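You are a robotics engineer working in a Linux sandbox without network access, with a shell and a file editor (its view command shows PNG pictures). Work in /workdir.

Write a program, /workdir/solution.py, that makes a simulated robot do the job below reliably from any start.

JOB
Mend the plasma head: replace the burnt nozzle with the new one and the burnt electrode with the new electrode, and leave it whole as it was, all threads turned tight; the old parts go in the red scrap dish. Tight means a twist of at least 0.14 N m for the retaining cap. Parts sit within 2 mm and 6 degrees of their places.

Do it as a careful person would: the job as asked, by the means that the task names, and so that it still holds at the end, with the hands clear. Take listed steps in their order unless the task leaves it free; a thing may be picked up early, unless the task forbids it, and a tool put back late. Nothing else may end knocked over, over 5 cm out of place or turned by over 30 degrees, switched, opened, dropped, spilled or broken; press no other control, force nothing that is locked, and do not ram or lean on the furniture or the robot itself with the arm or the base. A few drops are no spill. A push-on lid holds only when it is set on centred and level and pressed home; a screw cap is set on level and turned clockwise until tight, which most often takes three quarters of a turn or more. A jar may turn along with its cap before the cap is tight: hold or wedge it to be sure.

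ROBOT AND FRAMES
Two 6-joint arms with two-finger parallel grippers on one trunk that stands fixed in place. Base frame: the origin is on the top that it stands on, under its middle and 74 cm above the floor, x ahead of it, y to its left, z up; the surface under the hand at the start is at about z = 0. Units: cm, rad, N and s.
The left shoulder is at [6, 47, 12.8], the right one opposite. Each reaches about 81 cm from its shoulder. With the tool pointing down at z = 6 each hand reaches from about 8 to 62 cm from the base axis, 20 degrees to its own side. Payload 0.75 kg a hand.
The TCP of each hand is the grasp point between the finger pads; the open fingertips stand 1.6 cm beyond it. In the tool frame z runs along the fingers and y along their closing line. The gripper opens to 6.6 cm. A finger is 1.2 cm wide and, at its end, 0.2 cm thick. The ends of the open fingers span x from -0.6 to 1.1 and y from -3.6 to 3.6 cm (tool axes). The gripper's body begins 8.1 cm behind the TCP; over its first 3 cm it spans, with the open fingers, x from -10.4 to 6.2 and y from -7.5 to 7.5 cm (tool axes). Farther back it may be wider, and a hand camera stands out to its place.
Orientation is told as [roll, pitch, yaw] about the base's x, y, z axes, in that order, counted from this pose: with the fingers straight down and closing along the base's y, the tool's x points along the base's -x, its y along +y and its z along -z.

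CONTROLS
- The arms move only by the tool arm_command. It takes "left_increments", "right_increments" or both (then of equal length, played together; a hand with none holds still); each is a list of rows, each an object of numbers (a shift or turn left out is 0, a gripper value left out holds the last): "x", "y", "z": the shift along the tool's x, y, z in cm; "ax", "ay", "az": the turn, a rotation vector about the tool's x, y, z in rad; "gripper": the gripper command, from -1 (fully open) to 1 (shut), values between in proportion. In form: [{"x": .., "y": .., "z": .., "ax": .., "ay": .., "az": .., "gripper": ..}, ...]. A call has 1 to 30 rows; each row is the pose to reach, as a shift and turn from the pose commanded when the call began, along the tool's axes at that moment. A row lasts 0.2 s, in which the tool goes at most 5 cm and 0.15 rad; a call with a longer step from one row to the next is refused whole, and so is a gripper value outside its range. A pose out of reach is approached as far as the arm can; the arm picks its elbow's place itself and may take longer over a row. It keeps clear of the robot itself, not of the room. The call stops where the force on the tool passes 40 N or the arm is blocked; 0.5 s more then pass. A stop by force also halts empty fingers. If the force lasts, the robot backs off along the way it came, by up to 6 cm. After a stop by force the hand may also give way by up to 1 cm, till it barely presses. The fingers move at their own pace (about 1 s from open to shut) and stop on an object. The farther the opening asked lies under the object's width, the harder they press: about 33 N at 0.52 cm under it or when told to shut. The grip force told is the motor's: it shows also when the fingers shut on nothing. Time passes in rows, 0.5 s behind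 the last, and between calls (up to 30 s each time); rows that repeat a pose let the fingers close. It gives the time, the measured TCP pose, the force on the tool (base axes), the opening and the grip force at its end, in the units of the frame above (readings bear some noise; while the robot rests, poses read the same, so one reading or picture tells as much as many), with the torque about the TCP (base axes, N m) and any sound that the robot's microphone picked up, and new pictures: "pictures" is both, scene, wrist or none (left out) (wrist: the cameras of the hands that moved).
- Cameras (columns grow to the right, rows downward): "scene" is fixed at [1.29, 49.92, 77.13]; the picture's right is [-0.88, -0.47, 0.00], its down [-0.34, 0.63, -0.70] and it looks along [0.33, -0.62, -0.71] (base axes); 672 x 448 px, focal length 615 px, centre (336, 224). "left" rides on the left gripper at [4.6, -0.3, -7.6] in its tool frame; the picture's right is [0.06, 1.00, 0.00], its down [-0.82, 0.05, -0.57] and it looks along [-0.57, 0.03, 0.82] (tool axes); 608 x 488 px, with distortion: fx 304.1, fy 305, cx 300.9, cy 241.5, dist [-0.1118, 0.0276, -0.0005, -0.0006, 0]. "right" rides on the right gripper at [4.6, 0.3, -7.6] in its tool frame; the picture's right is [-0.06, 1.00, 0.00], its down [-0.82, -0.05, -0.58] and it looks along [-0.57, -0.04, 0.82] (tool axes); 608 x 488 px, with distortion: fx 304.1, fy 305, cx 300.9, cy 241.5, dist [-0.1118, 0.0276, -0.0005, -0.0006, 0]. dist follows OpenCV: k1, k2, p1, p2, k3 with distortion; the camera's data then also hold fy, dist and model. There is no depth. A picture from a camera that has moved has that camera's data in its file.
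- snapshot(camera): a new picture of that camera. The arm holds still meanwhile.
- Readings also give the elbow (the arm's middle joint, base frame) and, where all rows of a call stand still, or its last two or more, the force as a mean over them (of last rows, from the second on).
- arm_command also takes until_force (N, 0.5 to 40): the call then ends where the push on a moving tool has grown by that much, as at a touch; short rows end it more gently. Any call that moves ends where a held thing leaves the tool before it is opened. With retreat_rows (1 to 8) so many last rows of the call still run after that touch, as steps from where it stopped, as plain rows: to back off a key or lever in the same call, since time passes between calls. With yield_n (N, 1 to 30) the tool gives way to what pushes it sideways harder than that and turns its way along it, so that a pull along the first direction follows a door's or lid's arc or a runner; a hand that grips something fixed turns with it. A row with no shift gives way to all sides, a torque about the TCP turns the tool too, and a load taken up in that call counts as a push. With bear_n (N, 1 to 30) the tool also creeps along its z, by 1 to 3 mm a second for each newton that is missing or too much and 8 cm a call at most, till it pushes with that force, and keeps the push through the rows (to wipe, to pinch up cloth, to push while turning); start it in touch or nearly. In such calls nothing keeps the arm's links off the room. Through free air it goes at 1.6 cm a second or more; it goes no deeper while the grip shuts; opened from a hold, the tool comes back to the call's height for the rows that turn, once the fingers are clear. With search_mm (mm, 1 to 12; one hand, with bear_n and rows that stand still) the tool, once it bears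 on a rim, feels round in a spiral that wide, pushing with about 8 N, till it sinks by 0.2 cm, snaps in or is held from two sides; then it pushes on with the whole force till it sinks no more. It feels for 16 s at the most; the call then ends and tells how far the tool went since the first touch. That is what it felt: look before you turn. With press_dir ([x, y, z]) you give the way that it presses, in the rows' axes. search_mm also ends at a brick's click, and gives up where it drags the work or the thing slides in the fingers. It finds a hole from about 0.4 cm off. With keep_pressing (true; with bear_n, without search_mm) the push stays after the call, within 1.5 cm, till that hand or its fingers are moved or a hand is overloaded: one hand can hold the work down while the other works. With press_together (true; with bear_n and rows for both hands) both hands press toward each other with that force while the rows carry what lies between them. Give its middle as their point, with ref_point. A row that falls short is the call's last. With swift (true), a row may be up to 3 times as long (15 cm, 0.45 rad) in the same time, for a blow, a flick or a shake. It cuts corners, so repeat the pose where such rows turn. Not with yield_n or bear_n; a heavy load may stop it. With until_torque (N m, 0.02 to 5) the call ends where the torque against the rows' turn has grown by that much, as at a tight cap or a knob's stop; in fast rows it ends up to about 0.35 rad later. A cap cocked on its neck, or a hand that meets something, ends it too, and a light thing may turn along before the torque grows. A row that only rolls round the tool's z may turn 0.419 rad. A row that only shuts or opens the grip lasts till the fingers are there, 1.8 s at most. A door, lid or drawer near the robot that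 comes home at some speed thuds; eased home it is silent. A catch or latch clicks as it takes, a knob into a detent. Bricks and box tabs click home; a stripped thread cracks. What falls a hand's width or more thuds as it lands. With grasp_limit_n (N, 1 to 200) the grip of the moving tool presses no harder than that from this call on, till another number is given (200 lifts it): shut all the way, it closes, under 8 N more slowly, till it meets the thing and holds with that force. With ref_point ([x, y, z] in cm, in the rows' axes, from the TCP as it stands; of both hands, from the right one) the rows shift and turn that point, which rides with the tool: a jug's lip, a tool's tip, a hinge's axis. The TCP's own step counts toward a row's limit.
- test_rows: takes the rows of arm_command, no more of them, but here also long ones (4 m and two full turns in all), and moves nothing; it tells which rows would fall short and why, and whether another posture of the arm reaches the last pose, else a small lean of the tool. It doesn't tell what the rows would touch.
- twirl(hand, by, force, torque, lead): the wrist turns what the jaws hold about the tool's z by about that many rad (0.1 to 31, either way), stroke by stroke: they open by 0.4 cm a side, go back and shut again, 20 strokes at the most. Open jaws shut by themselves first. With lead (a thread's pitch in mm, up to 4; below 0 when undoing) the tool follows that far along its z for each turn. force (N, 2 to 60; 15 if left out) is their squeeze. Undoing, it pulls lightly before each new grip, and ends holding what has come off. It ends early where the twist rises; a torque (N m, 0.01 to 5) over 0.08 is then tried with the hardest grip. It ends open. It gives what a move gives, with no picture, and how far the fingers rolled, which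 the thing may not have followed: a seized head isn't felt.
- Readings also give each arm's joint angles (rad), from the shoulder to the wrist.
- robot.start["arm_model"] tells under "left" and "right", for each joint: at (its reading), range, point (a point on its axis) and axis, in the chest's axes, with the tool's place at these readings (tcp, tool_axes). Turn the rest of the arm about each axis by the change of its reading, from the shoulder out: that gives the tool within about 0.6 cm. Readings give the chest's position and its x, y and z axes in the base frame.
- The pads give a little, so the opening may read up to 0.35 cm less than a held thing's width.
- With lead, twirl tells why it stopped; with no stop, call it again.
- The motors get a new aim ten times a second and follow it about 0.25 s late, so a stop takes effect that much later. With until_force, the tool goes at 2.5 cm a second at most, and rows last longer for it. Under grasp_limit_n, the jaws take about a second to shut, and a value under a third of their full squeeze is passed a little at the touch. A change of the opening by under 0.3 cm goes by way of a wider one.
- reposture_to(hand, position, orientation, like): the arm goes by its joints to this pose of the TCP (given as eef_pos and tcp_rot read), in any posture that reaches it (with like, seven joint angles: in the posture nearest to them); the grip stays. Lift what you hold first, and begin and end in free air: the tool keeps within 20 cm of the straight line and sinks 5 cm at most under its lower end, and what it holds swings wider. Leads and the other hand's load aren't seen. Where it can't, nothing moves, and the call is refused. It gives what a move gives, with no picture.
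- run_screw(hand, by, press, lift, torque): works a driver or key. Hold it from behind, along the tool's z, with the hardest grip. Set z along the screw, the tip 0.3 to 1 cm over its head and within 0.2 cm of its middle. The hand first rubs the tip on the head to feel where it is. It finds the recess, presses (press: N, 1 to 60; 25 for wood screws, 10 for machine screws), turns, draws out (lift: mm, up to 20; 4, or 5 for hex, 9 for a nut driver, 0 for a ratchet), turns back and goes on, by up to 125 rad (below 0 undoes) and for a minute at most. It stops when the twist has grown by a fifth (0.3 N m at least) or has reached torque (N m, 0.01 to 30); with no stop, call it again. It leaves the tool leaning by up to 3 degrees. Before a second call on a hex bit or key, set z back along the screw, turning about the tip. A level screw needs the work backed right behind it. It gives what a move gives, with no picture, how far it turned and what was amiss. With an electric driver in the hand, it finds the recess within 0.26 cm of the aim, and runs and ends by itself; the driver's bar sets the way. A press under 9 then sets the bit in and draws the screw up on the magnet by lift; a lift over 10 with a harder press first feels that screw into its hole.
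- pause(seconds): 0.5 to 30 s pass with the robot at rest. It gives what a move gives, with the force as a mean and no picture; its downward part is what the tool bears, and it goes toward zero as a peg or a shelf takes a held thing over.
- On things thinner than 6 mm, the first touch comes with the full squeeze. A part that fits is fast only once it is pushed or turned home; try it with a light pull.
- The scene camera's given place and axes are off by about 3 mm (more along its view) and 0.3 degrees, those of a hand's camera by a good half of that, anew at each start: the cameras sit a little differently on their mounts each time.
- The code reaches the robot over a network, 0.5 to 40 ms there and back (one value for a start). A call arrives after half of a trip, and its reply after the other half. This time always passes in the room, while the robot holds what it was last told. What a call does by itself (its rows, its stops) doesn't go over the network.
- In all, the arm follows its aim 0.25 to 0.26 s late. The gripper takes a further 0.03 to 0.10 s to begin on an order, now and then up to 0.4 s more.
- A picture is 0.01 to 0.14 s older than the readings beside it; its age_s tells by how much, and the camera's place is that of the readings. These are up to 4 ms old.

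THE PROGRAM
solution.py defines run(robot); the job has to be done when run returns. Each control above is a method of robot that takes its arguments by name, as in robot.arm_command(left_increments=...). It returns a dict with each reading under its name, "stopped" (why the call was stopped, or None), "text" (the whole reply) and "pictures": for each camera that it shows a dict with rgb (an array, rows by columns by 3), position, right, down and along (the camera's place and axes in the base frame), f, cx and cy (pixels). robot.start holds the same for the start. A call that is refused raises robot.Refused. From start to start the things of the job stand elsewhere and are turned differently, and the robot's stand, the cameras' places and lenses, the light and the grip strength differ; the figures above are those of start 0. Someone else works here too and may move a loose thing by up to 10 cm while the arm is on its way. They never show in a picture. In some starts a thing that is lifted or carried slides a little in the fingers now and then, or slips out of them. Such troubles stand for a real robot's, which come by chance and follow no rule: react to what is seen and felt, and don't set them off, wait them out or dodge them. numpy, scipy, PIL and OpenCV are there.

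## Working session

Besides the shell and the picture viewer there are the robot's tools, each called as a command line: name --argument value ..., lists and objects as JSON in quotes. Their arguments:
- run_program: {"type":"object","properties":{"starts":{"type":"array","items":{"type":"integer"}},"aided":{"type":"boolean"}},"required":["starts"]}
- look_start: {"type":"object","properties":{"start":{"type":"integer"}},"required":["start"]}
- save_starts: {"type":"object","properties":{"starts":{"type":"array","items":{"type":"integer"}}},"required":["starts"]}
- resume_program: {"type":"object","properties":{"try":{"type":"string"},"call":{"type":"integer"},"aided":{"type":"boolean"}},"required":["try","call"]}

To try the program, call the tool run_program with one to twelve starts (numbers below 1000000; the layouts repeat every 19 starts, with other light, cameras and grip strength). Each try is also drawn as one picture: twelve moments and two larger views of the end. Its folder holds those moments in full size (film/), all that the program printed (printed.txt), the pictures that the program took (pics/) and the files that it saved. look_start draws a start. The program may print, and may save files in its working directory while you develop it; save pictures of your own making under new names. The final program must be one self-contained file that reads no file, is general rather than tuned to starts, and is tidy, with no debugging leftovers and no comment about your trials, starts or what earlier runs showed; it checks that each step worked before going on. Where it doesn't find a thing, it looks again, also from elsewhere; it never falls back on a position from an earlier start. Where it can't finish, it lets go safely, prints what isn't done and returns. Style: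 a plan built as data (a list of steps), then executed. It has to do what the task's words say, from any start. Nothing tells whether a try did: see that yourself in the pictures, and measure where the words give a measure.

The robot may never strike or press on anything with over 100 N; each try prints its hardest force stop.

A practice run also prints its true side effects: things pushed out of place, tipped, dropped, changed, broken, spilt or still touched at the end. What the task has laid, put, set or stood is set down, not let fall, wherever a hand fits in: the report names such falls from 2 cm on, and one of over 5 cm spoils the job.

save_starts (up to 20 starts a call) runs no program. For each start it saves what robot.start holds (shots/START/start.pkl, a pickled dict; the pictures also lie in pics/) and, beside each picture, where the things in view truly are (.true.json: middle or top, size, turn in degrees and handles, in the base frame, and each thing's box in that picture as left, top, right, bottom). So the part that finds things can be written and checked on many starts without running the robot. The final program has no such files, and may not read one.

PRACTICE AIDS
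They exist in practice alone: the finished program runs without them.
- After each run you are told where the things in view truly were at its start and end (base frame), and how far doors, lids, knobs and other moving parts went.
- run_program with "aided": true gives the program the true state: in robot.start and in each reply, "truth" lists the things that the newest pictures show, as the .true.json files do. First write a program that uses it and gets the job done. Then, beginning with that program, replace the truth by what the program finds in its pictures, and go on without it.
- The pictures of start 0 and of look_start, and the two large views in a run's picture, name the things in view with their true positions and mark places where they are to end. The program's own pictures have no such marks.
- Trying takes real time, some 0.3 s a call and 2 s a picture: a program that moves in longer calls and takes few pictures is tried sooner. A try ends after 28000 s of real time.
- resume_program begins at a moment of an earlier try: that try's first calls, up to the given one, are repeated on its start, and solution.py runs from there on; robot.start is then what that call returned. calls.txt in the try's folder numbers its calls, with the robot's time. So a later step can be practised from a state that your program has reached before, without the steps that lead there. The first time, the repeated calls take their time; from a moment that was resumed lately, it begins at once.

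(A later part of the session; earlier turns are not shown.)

```bash
cd /workdir && cat src/f_arm.py src/g_bench.py
```

```text
# ---------------------------------------------------------------------------------------------- arms

PINCH = np.array([0.35, 0.0, 1.3])
WIDE_OPEN = 6.6
TRAVEL_HEIGHT = 22.0
FAST, SLOW, CREEP = 3.5, 1.0, 0.25
# How far a joint's command has to lie beyond it before it moves, backwards and forwards.  For the shoulder, which
# bears the arm, this grows with each cm that the wrist is out.
JOINT_LAG = np.array([[-2.5, 0, -13, -2, -4.5, -3], [2.5, 7, 0, 2, 2.5, 3]]) / 1000
LAG_PER_CM = np.array([[0, -0.93, 0, 0, 0, 0], [0, -0.24, 0, 0, 0, 0]]) / 1000


class Trouble(Exception):
    """A step did not work out."""


class Stuck(Trouble):
    """A part does not move as it should."""


class Missing(Trouble):
    """A thing is not where it was thought to be."""

    def __init__(self, thing, how="is not where it was"):
        super().__init__(f"the {thing.name} {how}")
        self.thing = thing


class Arm:
    """One arm with its hand and camera.  Its poses are the true ones as far as they are known: the skew and the
    lift, found by looking at the upright head, make up for what the readings get wrong."""

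    def __init__(self, robot, side):
        self.robot, self.side = robot, side
        start = robot.start
        model = start["arm_model"][side]
        chest = pose(start["chest position"], squared(np.transpose(start["chest axes"])))
        self.joints = [index for index, (low, high) in enumerate(model["range"]) if high > low]
        self.zero = np.array(model["at"])[self.joints]
        self.range = np.array(model["range"])[self.joints]
        self.points = carry(chest, np.array(model["point"])[self.joints])
        self.axes = unit(np.array(model["axis"])[self.joints]) @ chest[:3, :3].T
        self.tip = chest @ pose(model["tcp"], squared(np.transpose(model["tool_axes"])))
        self.shoulder = self.points[1]
        self.skew, self.lift, self.levelled = np.eye(3), 0.0, False
        self.learnt_lag = np.zeros((2, 6))
        self.held = self.grip = None
        self.aim, self.aim_is_exact = self._take(start), False
        view = View(start["pictures"][side])
        self.mount, self.mount_merit = inverse(self.aim) @ view.camera, 0.0
        self.calibrate_camera(view)

    # Kinematics

    def _chain(self, angles, true):
        rotation, shift, axes, points = np.eye(3), np.zeros(3), [], []
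        for axis, point, change in zip(self.axes, self.points, angles - self.zero):
            axes.append(rotation @ axis)
            points.append(rotation @ point + shift)
            wrist, step = rotation, turn(axis * change)
            rotation, shift = rotation @ step, shift + rotation @ (point - step @ point)
        tool = pose(shift, rotation) @ self.tip
        slopes = np.vstack([np.cross(axes, tool[:3, 3] - points).T, np.transpose(axes)])
        if true:
            tool = pose(tool[:3, 3] + self.lift * UP, wrist @ self.skew @ wrist.T @ tool[:3, :3])
        return tool, slopes, wrist

    def _solve(self, goal, angles, true=True):
        for _ in range(40):
            tool, slopes, _ = self._chain(angles, true)
            error = np.r_[goal[:3, 3] - tool[:3, 3], turn_of(goal[:3, :3] @ tool[:3, :3].T)]
            if np.abs(error * [1, 1, 1, 20, 20, 20]).max() < 2e-3:
                return angles
            step = np.linalg.lstsq(slopes, error, rcond=1e-5)[0]
            angles = np.clip(angles + step / max(1, np.abs(step).max() / 0.4), *self.range.T)
        return None

    def reaches(self, goal, least_bend=0.5):
        """Whether the arm reaches a pose with its elbow and wrist well bent."""
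        wrist = goal[:3, 3] - 20 * goal[:3, 2]
        if not 20 < np.linalg.norm(wrist - self.shoulder) < 62:
            return False
        swing = (bearing(self.shoulder, wrist) - bearing(self.shoulder, self.points[4])) * self.axes[0, 2]
        angles = self._solve(goal, np.array([self.zero[0] + swing, 0.2, 1.4, 0.0, 1.4, 0.0]))
        return (angles is not None and angles[2] > least_bend and 0.4 < angles[4] < 2.1
                and abs(angles[3]) < 1.3 and abs(angles[5]) < 2.8)

    @property
    def tool(self):
        return self._chain(self.angles, True)[0]

    def true_up(self, rotation, lift):
        """Take in that the tool is truly turned by so much more, and so much higher, than was thought."""
        wrist = self._chain(self.angles, False)[2]
        self.skew = wrist.T @ rotation @ wrist @ self.skew
        self.lift += lift
        self.levelled = True

    # Readings

    def _take(self, reply):
        def reading(name):
            return np.array(reply[f"{self.side}_{name}"], float)
        read = pose(reading("eef_pos"), Rotation.from_euler("xyz", reading("tcp_rot")).as_matrix() @ TOOL_DOWN)
        told = reading("joint angles")[self.joints]
        solved = self._solve(read, told, true=False)
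        self.angles = told if solved is None else solved
        self.opening = float(reading("gripper_width"))
        self.upthrust = float(reading("wrist_force")[2])
        return read

    def look(self):
        view = View(self.robot.snapshot(camera=self.side)["pictures"][self.side])
        view.camera = self.tool @ self.mount
        return view

    def fingers(self):
        return fingers_shape(self.opening), self.tool

    def calibrate_camera(self, view):
        """Find the camera's place on the hand from where the open fingers show."""
        shape, tool = self.fingers()
        found = fit(shape, tool, [(view, ())], view.camera[:3, 3], [0.2] * 3 + [0.002] * 3, span=16)
        if found.merit > self.mount_merit:
            self.mount, self.mount_merit = inverse(found.place) @ view.camera, found.merit

    # Moves

    def _send(self, aims, opening=None, **options):
        """Command a list of poses, as the readings count them.  Tells why the arm stopped short, if it did."""
        for first in range(0, len(aims), 30):
            rows = []
            for aim in aims[first:first + 30]:
                step = inverse(self.aim) @ aim
                numbers = np.r_[step[:3, 3], turn_of(step[:3, :3])].round(5)
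                rows.append(dict(zip(("x", "y", "z", "ax", "ay", "az"), numbers.tolist())))
                if opening is not None:
                    rows[-1]["gripper"] = 1 - 2 * opening / WIDE_OPEN
            try:
                reply = self.robot.arm_command(**{f"{self.side}_increments": rows}, **options)
            except self.robot.Refused as refusal:
                raise Trouble(f"the {self.side} arm refused a move: {refusal}") from refusal
            read, stopped = self._take(reply), reply["stopped"]
            self.aim = read if stopped else aim
            self.aim_is_exact &= not stopped
            if self.held and (self.opening < 0.4 * self.held.width or "left the tool" in (stopped or "")):
                self._lose(aims[:first + 30])
            if stopped:
                return stopped
        return None

    def _lose(self, aims):
        """The held part is gone.  It left about five rows before the arm came to rest."""
        part, reached = self.held, np.argmin([np.linalg.norm((aim - self.tool)[:3, 3]) for aim in aims])
        part.place, self.held, self.grip = aims[max(reached - 5, 0)] @ self.grip, None, None
        raise Missing(part, "has slipped out of the fingers")

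    def _lead(self, path):
        """The commands that take the tool along a path, each joint's running ahead by its lag; with the joints'
        last angles and the ways they last went."""
        angles = anchor = self.angles
        way, aims = np.zeros(6), [self.aim]
        for tool in path:
            last, angles = angles, self._solve(tool, angles)
            if angles is None and tool is not path[-1]:
                angles = self._solve(self.within_reach(tool), last)
            if angles is None:
                raise Trouble(f"the {self.side} arm cannot reach that far")
            going = np.abs(angles - anchor) > 0.0006
            way, anchor = np.where(going, np.sign(angles - anchor), way), np.where(going, angles, anchor)
            aims += stepped(aims[-1], self._command(angles, way), 4.8, 0.145)
        return aims[1:], angles, way

    def _command(self, angles, way=0):
        """The command that brings the joints to these angles from the given sides, or with none rests them there."""
        tool = self._chain(angles, False)[0]
        back, forth = JOINT_LAG + LAG_PER_CM * apart(carry(tool, -20 * UP), self.shoulder) + self.learnt_lag
        return self._chain(angles + (back + forth) / 2 + way * (forth - back) / 2, False)[0]

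    def _fix_aim(self):
        """Rows count from the last command, which is not told at the start or after a stop: give a known one."""
        aim = self._command(self.angles)
        with suppress(self.robot.Refused):
            self._take(self.robot.reposture_to(
                hand=self.side, position=aim[:3, 3].tolist(), like=np.insert(self.angles, 2, 0.0).tolist(),
                orientation=Rotation.from_matrix(aim[:3, :3] @ TOOL_DOWN).as_euler("xyz").tolist()))
            self.aim, self.aim_is_exact = aim, True

    def move(self, *goals, step=SLOW, free=True, opening=None):
        """Go along straight lines, so many cm a row.  Slow moves in free air teach the lags."""
        if free and not self.aim_is_exact:
            self._fix_aim()
        start, path = self.tool, []
        for goal in goals:
            leg = stepped(start, goal, step, 0.03 * step)
            if len(leg) > 2 and step > SLOW:
                leg[-1:] = [between(leg[-2], goal, share) for share in (0.6, 0.9, 1)]
            path += leg
            start = goal
        aims, angles, way = self._lead(path)
        stopped = self._send(aims, opening)
        if stopped:
            raise Trouble(f"the {self.side} arm was stopped: {stopped}")
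        if free and step <= SLOW:
            self.learnt_lag += 0.2 * (angles - self.angles) * np.array([way < 0, way > 0])
            self.learnt_lag = np.clip(self.learnt_lag, -0.008, 0.008)

    def settle(self, goal, point=PINCH, sideways=0.07, height=0.15):
        """Move in free air until that point of the tool is where it is asked to be."""
        for _ in range(4):
            self.move(goal)
            error = carry(self.tool, point) - carry(goal, point)
            if np.hypot(error[0], error[1]) < sideways and abs(error[2]) < height:
                break

    def aloft(self, tool):
        return shifted(tool, max(0.0, TRAVEL_HEIGHT - tool[2, 3]) * UP)

    def within_reach(self, tool, least_bend=0.5):
        """The same place with the least lean away from the shoulder, or else turn, that lets the arm reach it."""
        towards = bearing(self.shoulder, tool[:3, 3])
        sideways, easy = np.cross(heading(towards), UP), pose(tool[:3, 3], tool_rotation(towards, 0.6))
        options = [turned_about(tool, lean * sideways, carry(tool, PINCH)) for lean in np.arange(0, 0.8, 0.05)]
        return next((option for option in options + stepped(tool, easy, 1, 0.1)
                     if self.reaches(option, least_bend)), tool)

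    def travel(self, goal, opening=None):
        """Go to a pose over the top of everything on the bench.  A wide turn goes by way of the wrist's middle."""
        start = self.tool
        angle = angle_between(start, goal)
        stations = []
        if apart(goal[:3, 3], start[:3, 3]) > 4 or goal[2, 3] < start[2, 3] - 1 or angle > 0.7:
            stations = [self.within_reach(self.aloft(end)) for end in (start, goal)]
        if angle > 1.0:
            halfway = between(*stations, 0.5)[:3, 3]
            stations.insert(1, self.within_reach(pose(halfway, tool_rotation(bearing(self.shoulder, halfway), 0)), 0.9))
        self.move(*stations, goal, step=FAST, opening=opening)

    def stand_off(self, point, lean):
        """Go to where the camera has a wide view of that point of the bench."""
        towards = bearing(self.shoulder, point)
        place = point * [1, 1, 0] - max(4.0, apart(self.shoulder, point) - 57) * heading(towards) + 23 * UP
        self.travel(self.within_reach(pose(place, tool_rotation(towards, lean))), None if self.held else WIDE_OPEN)

    def go_home(self):
        outward = np.sign(self.shoulder[1])
        home = pose(self.shoulder * [1, 1, 0] + [26, -2 * outward, 26], tool_rotation(-0.4 * outward, 0))
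        if apart(home[:3, 3], self.tool[:3, 3]) > 3:
            self.travel(home, None if self.held else WIDE_OPEN)

    def withdraw(self):
        """Draw the hand gently up from whatever it is at.  Only a held part comes along."""
        if self.tool[2, 3] < TRAVEL_HEIGHT:
            if not self.held:
                self.release(self.opening + 2)
            self.move(self.within_reach(shifted(self.tool, 4 * UP)), free=False)

    def shut(self, squeeze):
        self._send([self._command(self.angles)] * 5, 0.0, grasp_limit_n=squeeze)

    def release(self, opening):
        self.held = self.grip = None
        self._send([self._command(self.angles)] * 3, min(opening, WIDE_OPEN))

    def spin(self, angle, step=0.4, **options):
        """Roll the hand about its own axis, clockwise as seen from the wrist."""
        count = int(np.ceil(abs(angle) / step)) or 1
        return self._send([self.aim @ pose(rotation=turn(UP * angle * (row + 1) / count)) for row in range(count)],
                          **options)

    def orbit(self, centre, angle, step, **options):
        """Swing the hand about an upright axis, anticlockwise as seen from above."""
        count = int(np.ceil(abs(angle) / step)) or 1
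        path = [turned_about(self.tool, UP * angle * (row + 1) / count, centre) for row in range(count)]
        return self._send(self._lead(path)[0], **options)


# ------------------------------------------------------------------------------------ knowing the bench

Block = namedtuple("Block", "place half_x half_y rounding top")
MAST = Block(pose(), 0, 0, 6.0, 14.0)
HAND_OUTLINE = np.array([(x, y, -8.1) for x in (-6, 0, 6.2) for y in (-7.5, -4, 0, 4, 7.5)]
                        + [(-10.4, y, -8.1) for y in (-3, 0, 3)] + [(6.5, 0, -6.5)])
FINGER_OUTLINE = np.array([(0.4, 0.2, 1.6), (0.2, 1.1, -0.4), (-1.4, 1.0, -2.0), (1.6, 2.0, -2.2), (2.0, 3.0, -4.5),
                           (-2.3, 3.0, -4.5)])
BACK_OF_BENCH = 42.0
PAD_SHADOWS = 0.4
SLIP_SWINGS = 0.14 * np.arange(-4, 5)
COCKINGS = [np.zeros(3)] + [tilt * heading(yaw) for tilt in (0.15, 0.3) for yaw in np.arange(8) * np.pi / 4]
LOOKOUTS = (((34, 20), (19, 20)), ((34, 2), (19, 2)), ((36, 36), (30, -10)))


class Bench:
    """Where things are, kept up to date from pictures."""

    def __init__(self, robot):
        self.robot = robot
        self.arms = [Arm(robot, side) for side in ("left", "right")]
        self.head, self.dish, self.cap = plasma_head(), scrap_dish(), retaining_cap()
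        self.burnt_nozzle = nozzle("burnt nozzle", DARK, BURNT_TINT)
        self.burnt_electrode = electrode("burnt electrode", DARK, BURNT_TINT, pinch=3.5)
        self.new_nozzle = nozzle("new nozzle", COPPER, COPPER_TINT)
        self.new_electrode = electrode("new electrode", COPPER, COPPER_TINT, pinch=3.0)
        self.parts = [self.burnt_electrode, self.new_electrode, self.burnt_nozzle, self.new_nozzle, self.cap]
        self.mounted = {}
        self.seat(self.burnt_electrode)
        self.seat(self.burnt_nozzle)
        self.mount(self.cap, pose(CAP_SCREWED_HOME * UP))

    def seat(self, part):
        self.mount(part, pose(part.seat * UP))

    def mount(self, part, offset):
        """Note a part's pose on the head, or with None that it is off."""
        self.mounted.pop(part, None)
        if offset is not None:
            self.mounted[part] = offset
        self.head.shape = self.assembly()
        capped = self.cap in self.mounted
        self.head.patch = carry(self.mounted[self.cap], self.cap.patch) if capped else THREAD_PATCH
        self.put_head(self.head.place)

    def put_head(self, place):
        self.head.place = place
        for part, offset in self.mounted.items():
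            part.place = None if place is None else place @ offset

    def assembly(self, without=None):
        """The head with what shows of the parts on it."""
        shown = {part: offset for part, offset in self.mounted.items() if part is not without}
        if self.burnt_nozzle in self.mounted or self.new_nozzle in self.mounted:
            outer = [(part.shape, offset) for part, offset in shown.items() if part.is_hollow]
            return Group(HEAD, *outer)
        return Group(HEAD, SWIRL_RING, *((part.shape, offset) for part, offset in shown.items()))

    def nearest_arm(self, point):
        return min(self.arms, key=lambda arm: apart(arm.shoulder, point))

    def holder(self, part):
        return next((arm for arm in self.arms if arm.held is part), None)

    def loose_parts(self):
        return [part for part in self.parts
                if part.place is not None and part not in self.mounted and not self.holder(part)]

    def is_seated(self, part):
        offset = self.mounted.get(part)
        return offset is not None and offset[2, 3] < part.seat + 0.3 and tilt_of(offset) < 0.1

    def is_in_dish(self, part):
        return part in self.loose_parts() and np.abs(carry(inverse(self.dish.place), part.middle)[:2]).max() < 6

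    def obstacles(self, thing, arm=None):
        """What may hide a thing."""
        found = []
        if thing is not self.head and self.head.place is not None:
            found.append((self.assembly(without=thing), self.head.place))
        if arm:
            found.append(arm.fingers())
            if arm.held not in (None, thing):
                found.append((arm.held.shape, arm.tool @ arm.grip))
        return found

    def ground(self, point):
        """The height of what a part would rest on there."""
        on_plate = (np.abs(carry(inverse(self.head.place), point)[:2]) < BASE_PLATE[:2]).all()
        return BASE_PLATE[2] if on_plate else 0.0

    def make_way(self, arm=None):
        for other in self.arms:
            if other is not arm:
                other.go_home()

    # Looking from afar

    def scene(self):
        self.make_way()
        return View(self.robot.snapshot(camera="scene")["pictures"]["scene"])

    def spot(self, view, thing, arm=None):
        """Look for a thing all over a picture, passing over what is known to be another."""
        obstacles = self.obstacles(thing, arm)
        if thing not in self.parts:
            return next(iter(search(view, thing, obstacles)), None)
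        others = [part for part in self.loose_parts() if part is not thing]
        for found in search(view, thing, obstacles, self.ground):
            middle = carry(found.place, thing.shape.height / 2 * UP)
            if found.share > 0.8 or all(apart(middle, other.middle) > other.shape.radius + 0.5 for other in others):
                return found
        return None

    def locate(self, *things):
        """Find things with the scene camera, and what it does not show with the hands' cameras."""
        view = self.scene()
        for thing in things:
            self._note(thing, self.spot(view, thing) or self._look_round(thing))

    def trace(self, part):
        """Find a part that has been moved or has fallen, and then those that it may have knocked over."""
        last = part.position
        part.may_have_fallen()
        self._note(part, self._look_round(part))
        for other in self.loose_parts():
            near = min(apart(other.position, last), apart(other.position, part.position)) < 7
            if other is not part and near:
                other.may_have_fallen()
                self._note(other, self._look_round(other))

    def _look_round(self, thing):
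        """The best fit of a thing from the hands' cameras, which begin where it last was."""
        lookouts = [(arm, np.array([x, np.sign(arm.shoulder[1]) * y, 0]))
                    for pair in LOOKOUTS for arm in self.arms[::-1] for x, y in pair]
        if thing.place is not None:
            lookouts.sort(key=lambda lookout: apart(lookout[1], thing.position))
            lookouts.insert(0, (self.nearest_arm(thing.position), thing.position))
        finds = []
        for arm, point in lookouts:
            self.make_way(arm)
            arm.stand_off(point, -0.1)
            finds += filter(None, [self.spot(arm.look(), thing, arm)])
            if finds and finds[-1].share > SURE_SHARE:
                break
        return max(finds, key=lambda found: found.share, default=None)

    def _note(self, thing, found):
        if found is None:
            raise Missing(thing, "is nowhere to be seen")
        if thing is self.head:
            self.put_head(pose(found.place[:3, 3] * [1, 1, 0], turn(bearing((0, 0), found.place[:2, 0]) * UP)))
        else:
            thing.place = found.place

    # Looking from close by

    def see_head(self, arm, rough=False):
        """Take a picture and fit the head in it.  As the head stands upright on the bench, whatever tilt and
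        height it seems to have are errors of the arm."""
        view, centre = arm.look(), arm.tool[:3, 3]
        if rough:
            found = self._fit_bare_head(arm, view, self._rough_head(arm, view), centre, [0.3] * 3 + [0.03] * 3)
        else:
            found = self._fit_bare_head(arm, view, self.head.place, centre, [0.2] * 3 + [0.012, 0.012, 0.04])
        if not convincing(found, 25):
            if not rough:
                return self.see_head(arm, rough=True)
            raise Missing(self.head)
        error = turn(turn_onto(found.place[:3, 2], UP))
        if not arm.levelled:
            yaw = turn_of(self.head.place[:3, :3] @ (error @ found.place[:3, :3]).T)[2]
            error = turn(np.clip(yaw, -0.11, 0.11) * UP) @ error
        place = turned_about(found.place, turn_of(error), centre)
        arm.true_up(error, -place[2, 3])
        self.put_head(shifted(place, -place[2, 3] * UP))
        view.camera = arm.tool @ arm.mount
        return view

    def _fit_bare_head(self, arm, view, guess, pivot, spread, span=0):
        covers = [(SWIRL_RING, guess), *((part.shape, guess @ offset) for part, offset in self.mounted.items())]
        return fit(HEAD, guess, [(view, self.obstacles(self.head, arm) + covers)], pivot, spread, span)

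    def _rough_head(self, arm, view):
        """About where the head is.  An error in the arm's tilt shifts its base against its top in the picture."""
        def fitted(guess, span):
            return fit(self.head.shape, guess, [(view, self.obstacles(self.head, arm))], arm.tool[:3, 3],
                       [1] * 3 + [0.03 if arm.levelled else 0.07] * 2 + [0.07], span)
        found = fitted(self.head.place, 50)
        if found.share < 0.75:
            swung = self._fit_bare_head(arm, view, found.place, carry(found.place, 12 * UP), [0.1] * 6, span=30)
            found = max(found, fitted(swung.place, 12), key=lambda trial: trial.merit)
        return found.place

    def see_mounted(self, arm, part, view, maybe_cocked=False):
        """Find how a part sits on the head.  Tells whether it shows there."""
        obstacles = self.obstacles(part, arm)

        def fitted(guess, span, sideways, tilt):
            return fit(part.shape, guess, [(view, obstacles)], carry(guess, 1.5 * UP),
                       [sideways, sideways, 0.4, tilt, tilt, 0.001], span)
        found = fitted(part.place, 12, 0.04, 0.03)
        if maybe_cocked and found.share < SURE_SHARE:
            others = [self.head.place @ turned_about(pose(height * UP), tilt, (height + 2) * UP)
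                      for height in part.seat + np.arange(0, 2.2, 0.7) for tilt in COCKINGS]
            trials = [fitted(*trial, 0.15, 0.08) for trial in shortlist(view, part.shape, others, obstacles, 0.3, 5)]
            found = max([found, *(trial for trial in trials if trial.share > 0.6)], key=lambda trial: trial.merit)
        if convincing(found):
            self.mount(part, inverse(self.head.place) @ found.place)
        return convincing(found)

    def see_loose(self, arm, thing, rough=False):
        view = arm.look()
        if rough:
            found = self.spot(view, thing, arm)
            guess, spread = found and found.place, [0.6, 0.6, 0.4, 0.03, 0.03, 0.05]
        else:
            guess, spread = thing.place, [0.3, 0.3, 0.2, 0.02, 0.02, 0.05]
        if guess is not None:
            found = fit(thing.shape, guess, [(view, self.obstacles(thing, arm))], guess[:3, 3], spread, span=16)
        if guess is None or not convincing(found):
            raise Missing(thing)
        thing.place = found.place
        return view

    def see_held(self, arm, view):
        """Find how the held part sits in the fingers, where it may have slid or swung.  Tells whether it shows."""
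        part, tool = arm.held, arm.tool
        obstacles = self.obstacles(part) + [(fingers_shape(arm.opening - PAD_SHADOWS), tool)]
        pinch, last = carry(tool, PINCH), tool @ arm.grip

        def fitted(guess, span):
            return fit(part.shape, guess, [(view, obstacles)], pinch, [0.25, 0.05, 0.25, 0.04, 0.07, 0.002], span,
                       tool[:3, :3])
        found = fitted(last, 0)
        others = [turned_about(pose(pinch - height * last[:3, 2], last[:3, :3]), swing * tool[:3, 1], pinch)
                  for height in np.arange(part.pinch - 0.8, part.shape.height, 0.4) for swing in SLIP_SWINGS]
        trials = (fitted(*trial) for trial in shortlist(view, part.shape, others, obstacles, 0.15, 5))
        other = max(filter(convincing, trials), key=lambda trial: trial.share, default=found)
        if other.share > found.share + 0.07:
            found = other
        if found.share > 0.3:
            arm.grip = inverse(tool) @ found.place
        part.place = tool @ arm.grip
        return found.share > 0.3

    # Room

    def blocks(self, without):
        """What stands on the bench, as boxes with rounded corners."""
        head, dish = self.head.place, self.dish.place
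        blocks = [MAST, Block(head, *BASE_PLATE[:2], 0, BASE_PLATE[2]), Block(head, 3.5, 3.5, 0, 5.0)]
        blocks += [Block(dish @ side @ pose((6.3, 0, 0)), 0.2, 6.5, 0, 2.8) for side in upright(np.arange(4) * np.pi / 2)]
        for part in self.loose_parts():
            if part is not without:
                radius, half = part.shape.radius, part.shape.height / 2
                along = pose(part.middle, turn(bearing((0, 0), part.place[:2, 2]) * UP))
                blocks.append(Block(along, half, radius, 0, part.middle[2] + radius) if part.is_lying
                              else Block(along, 0, 0, radius, part.middle[2] + half))
        return blocks

    def clearance(self, tool, part):
        """How far the open hand stays from everything but the part that it is at."""
        jaws = FINGER_OUTLINE + [0, opening_for(part) / 2, 0]
        points = carry(tool, np.vstack([HAND_OUTLINE, jaws, jaws * [1, -1, 1]]))
        blocks = self.blocks(without=part)
        if apart(carry(tool, PINCH), self.head.position) > 2:
            blocks.append(Block(self.head.place, 0, 0, 2.6, 16.0))
        body = points[:len(HAND_OUTLINE)]
        gaps = [np.maximum(BACK_OF_BENCH - body[:, 0], body[:, 2] - 8).min()]
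        for block in blocks:
            outside = np.abs(carry(inverse(block.place), points)[:, :2]) - (block.half_x, block.half_y)
            sideways = np.linalg.norm(outside.clip(0), axis=1) - block.rounding
            gaps.append(np.maximum(sideways, points[:, 2] - block.top).min())
        return float(min(gaps))

    def free_spots(self):
        """Places on the bench with room to stand a part, the handiest first."""
        grid = np.stack(np.meshgrid(np.arange(4.0, 48), np.arange(-40.0, 41), [0.0], indexing="ij"), axis=-1)[:, :, 0]
        room = room_map(self.scene(), grid)
        taken = [(self.head.position, 9), (self.dish.position, 8), *((part.middle, 4) for part in self.loose_parts())]
        for point, radius in taken:
            room = np.minimum(room, np.linalg.norm((grid - point)[..., :2], axis=-1) - radius)
        distance = np.linalg.norm(grid - self.head.position, axis=-1)
        cost = distance + 6 * np.maximum(6 - room, 0) + 2 * np.maximum(grid[..., 0] - self.head.position[0], 0)
        spots = []
        for index in np.argsort(cost, axis=None):
            point = grid.reshape(-1, 3)[index]
            if room.flat[index] >= 3.5 and all(apart(point, other) > 3 for other in spots):
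                spots.append(point)
        return spots


def opening_for(part):
    return min(part.width + (1.3 if part.is_lying else 2.2), WIDE_OPEN)
```

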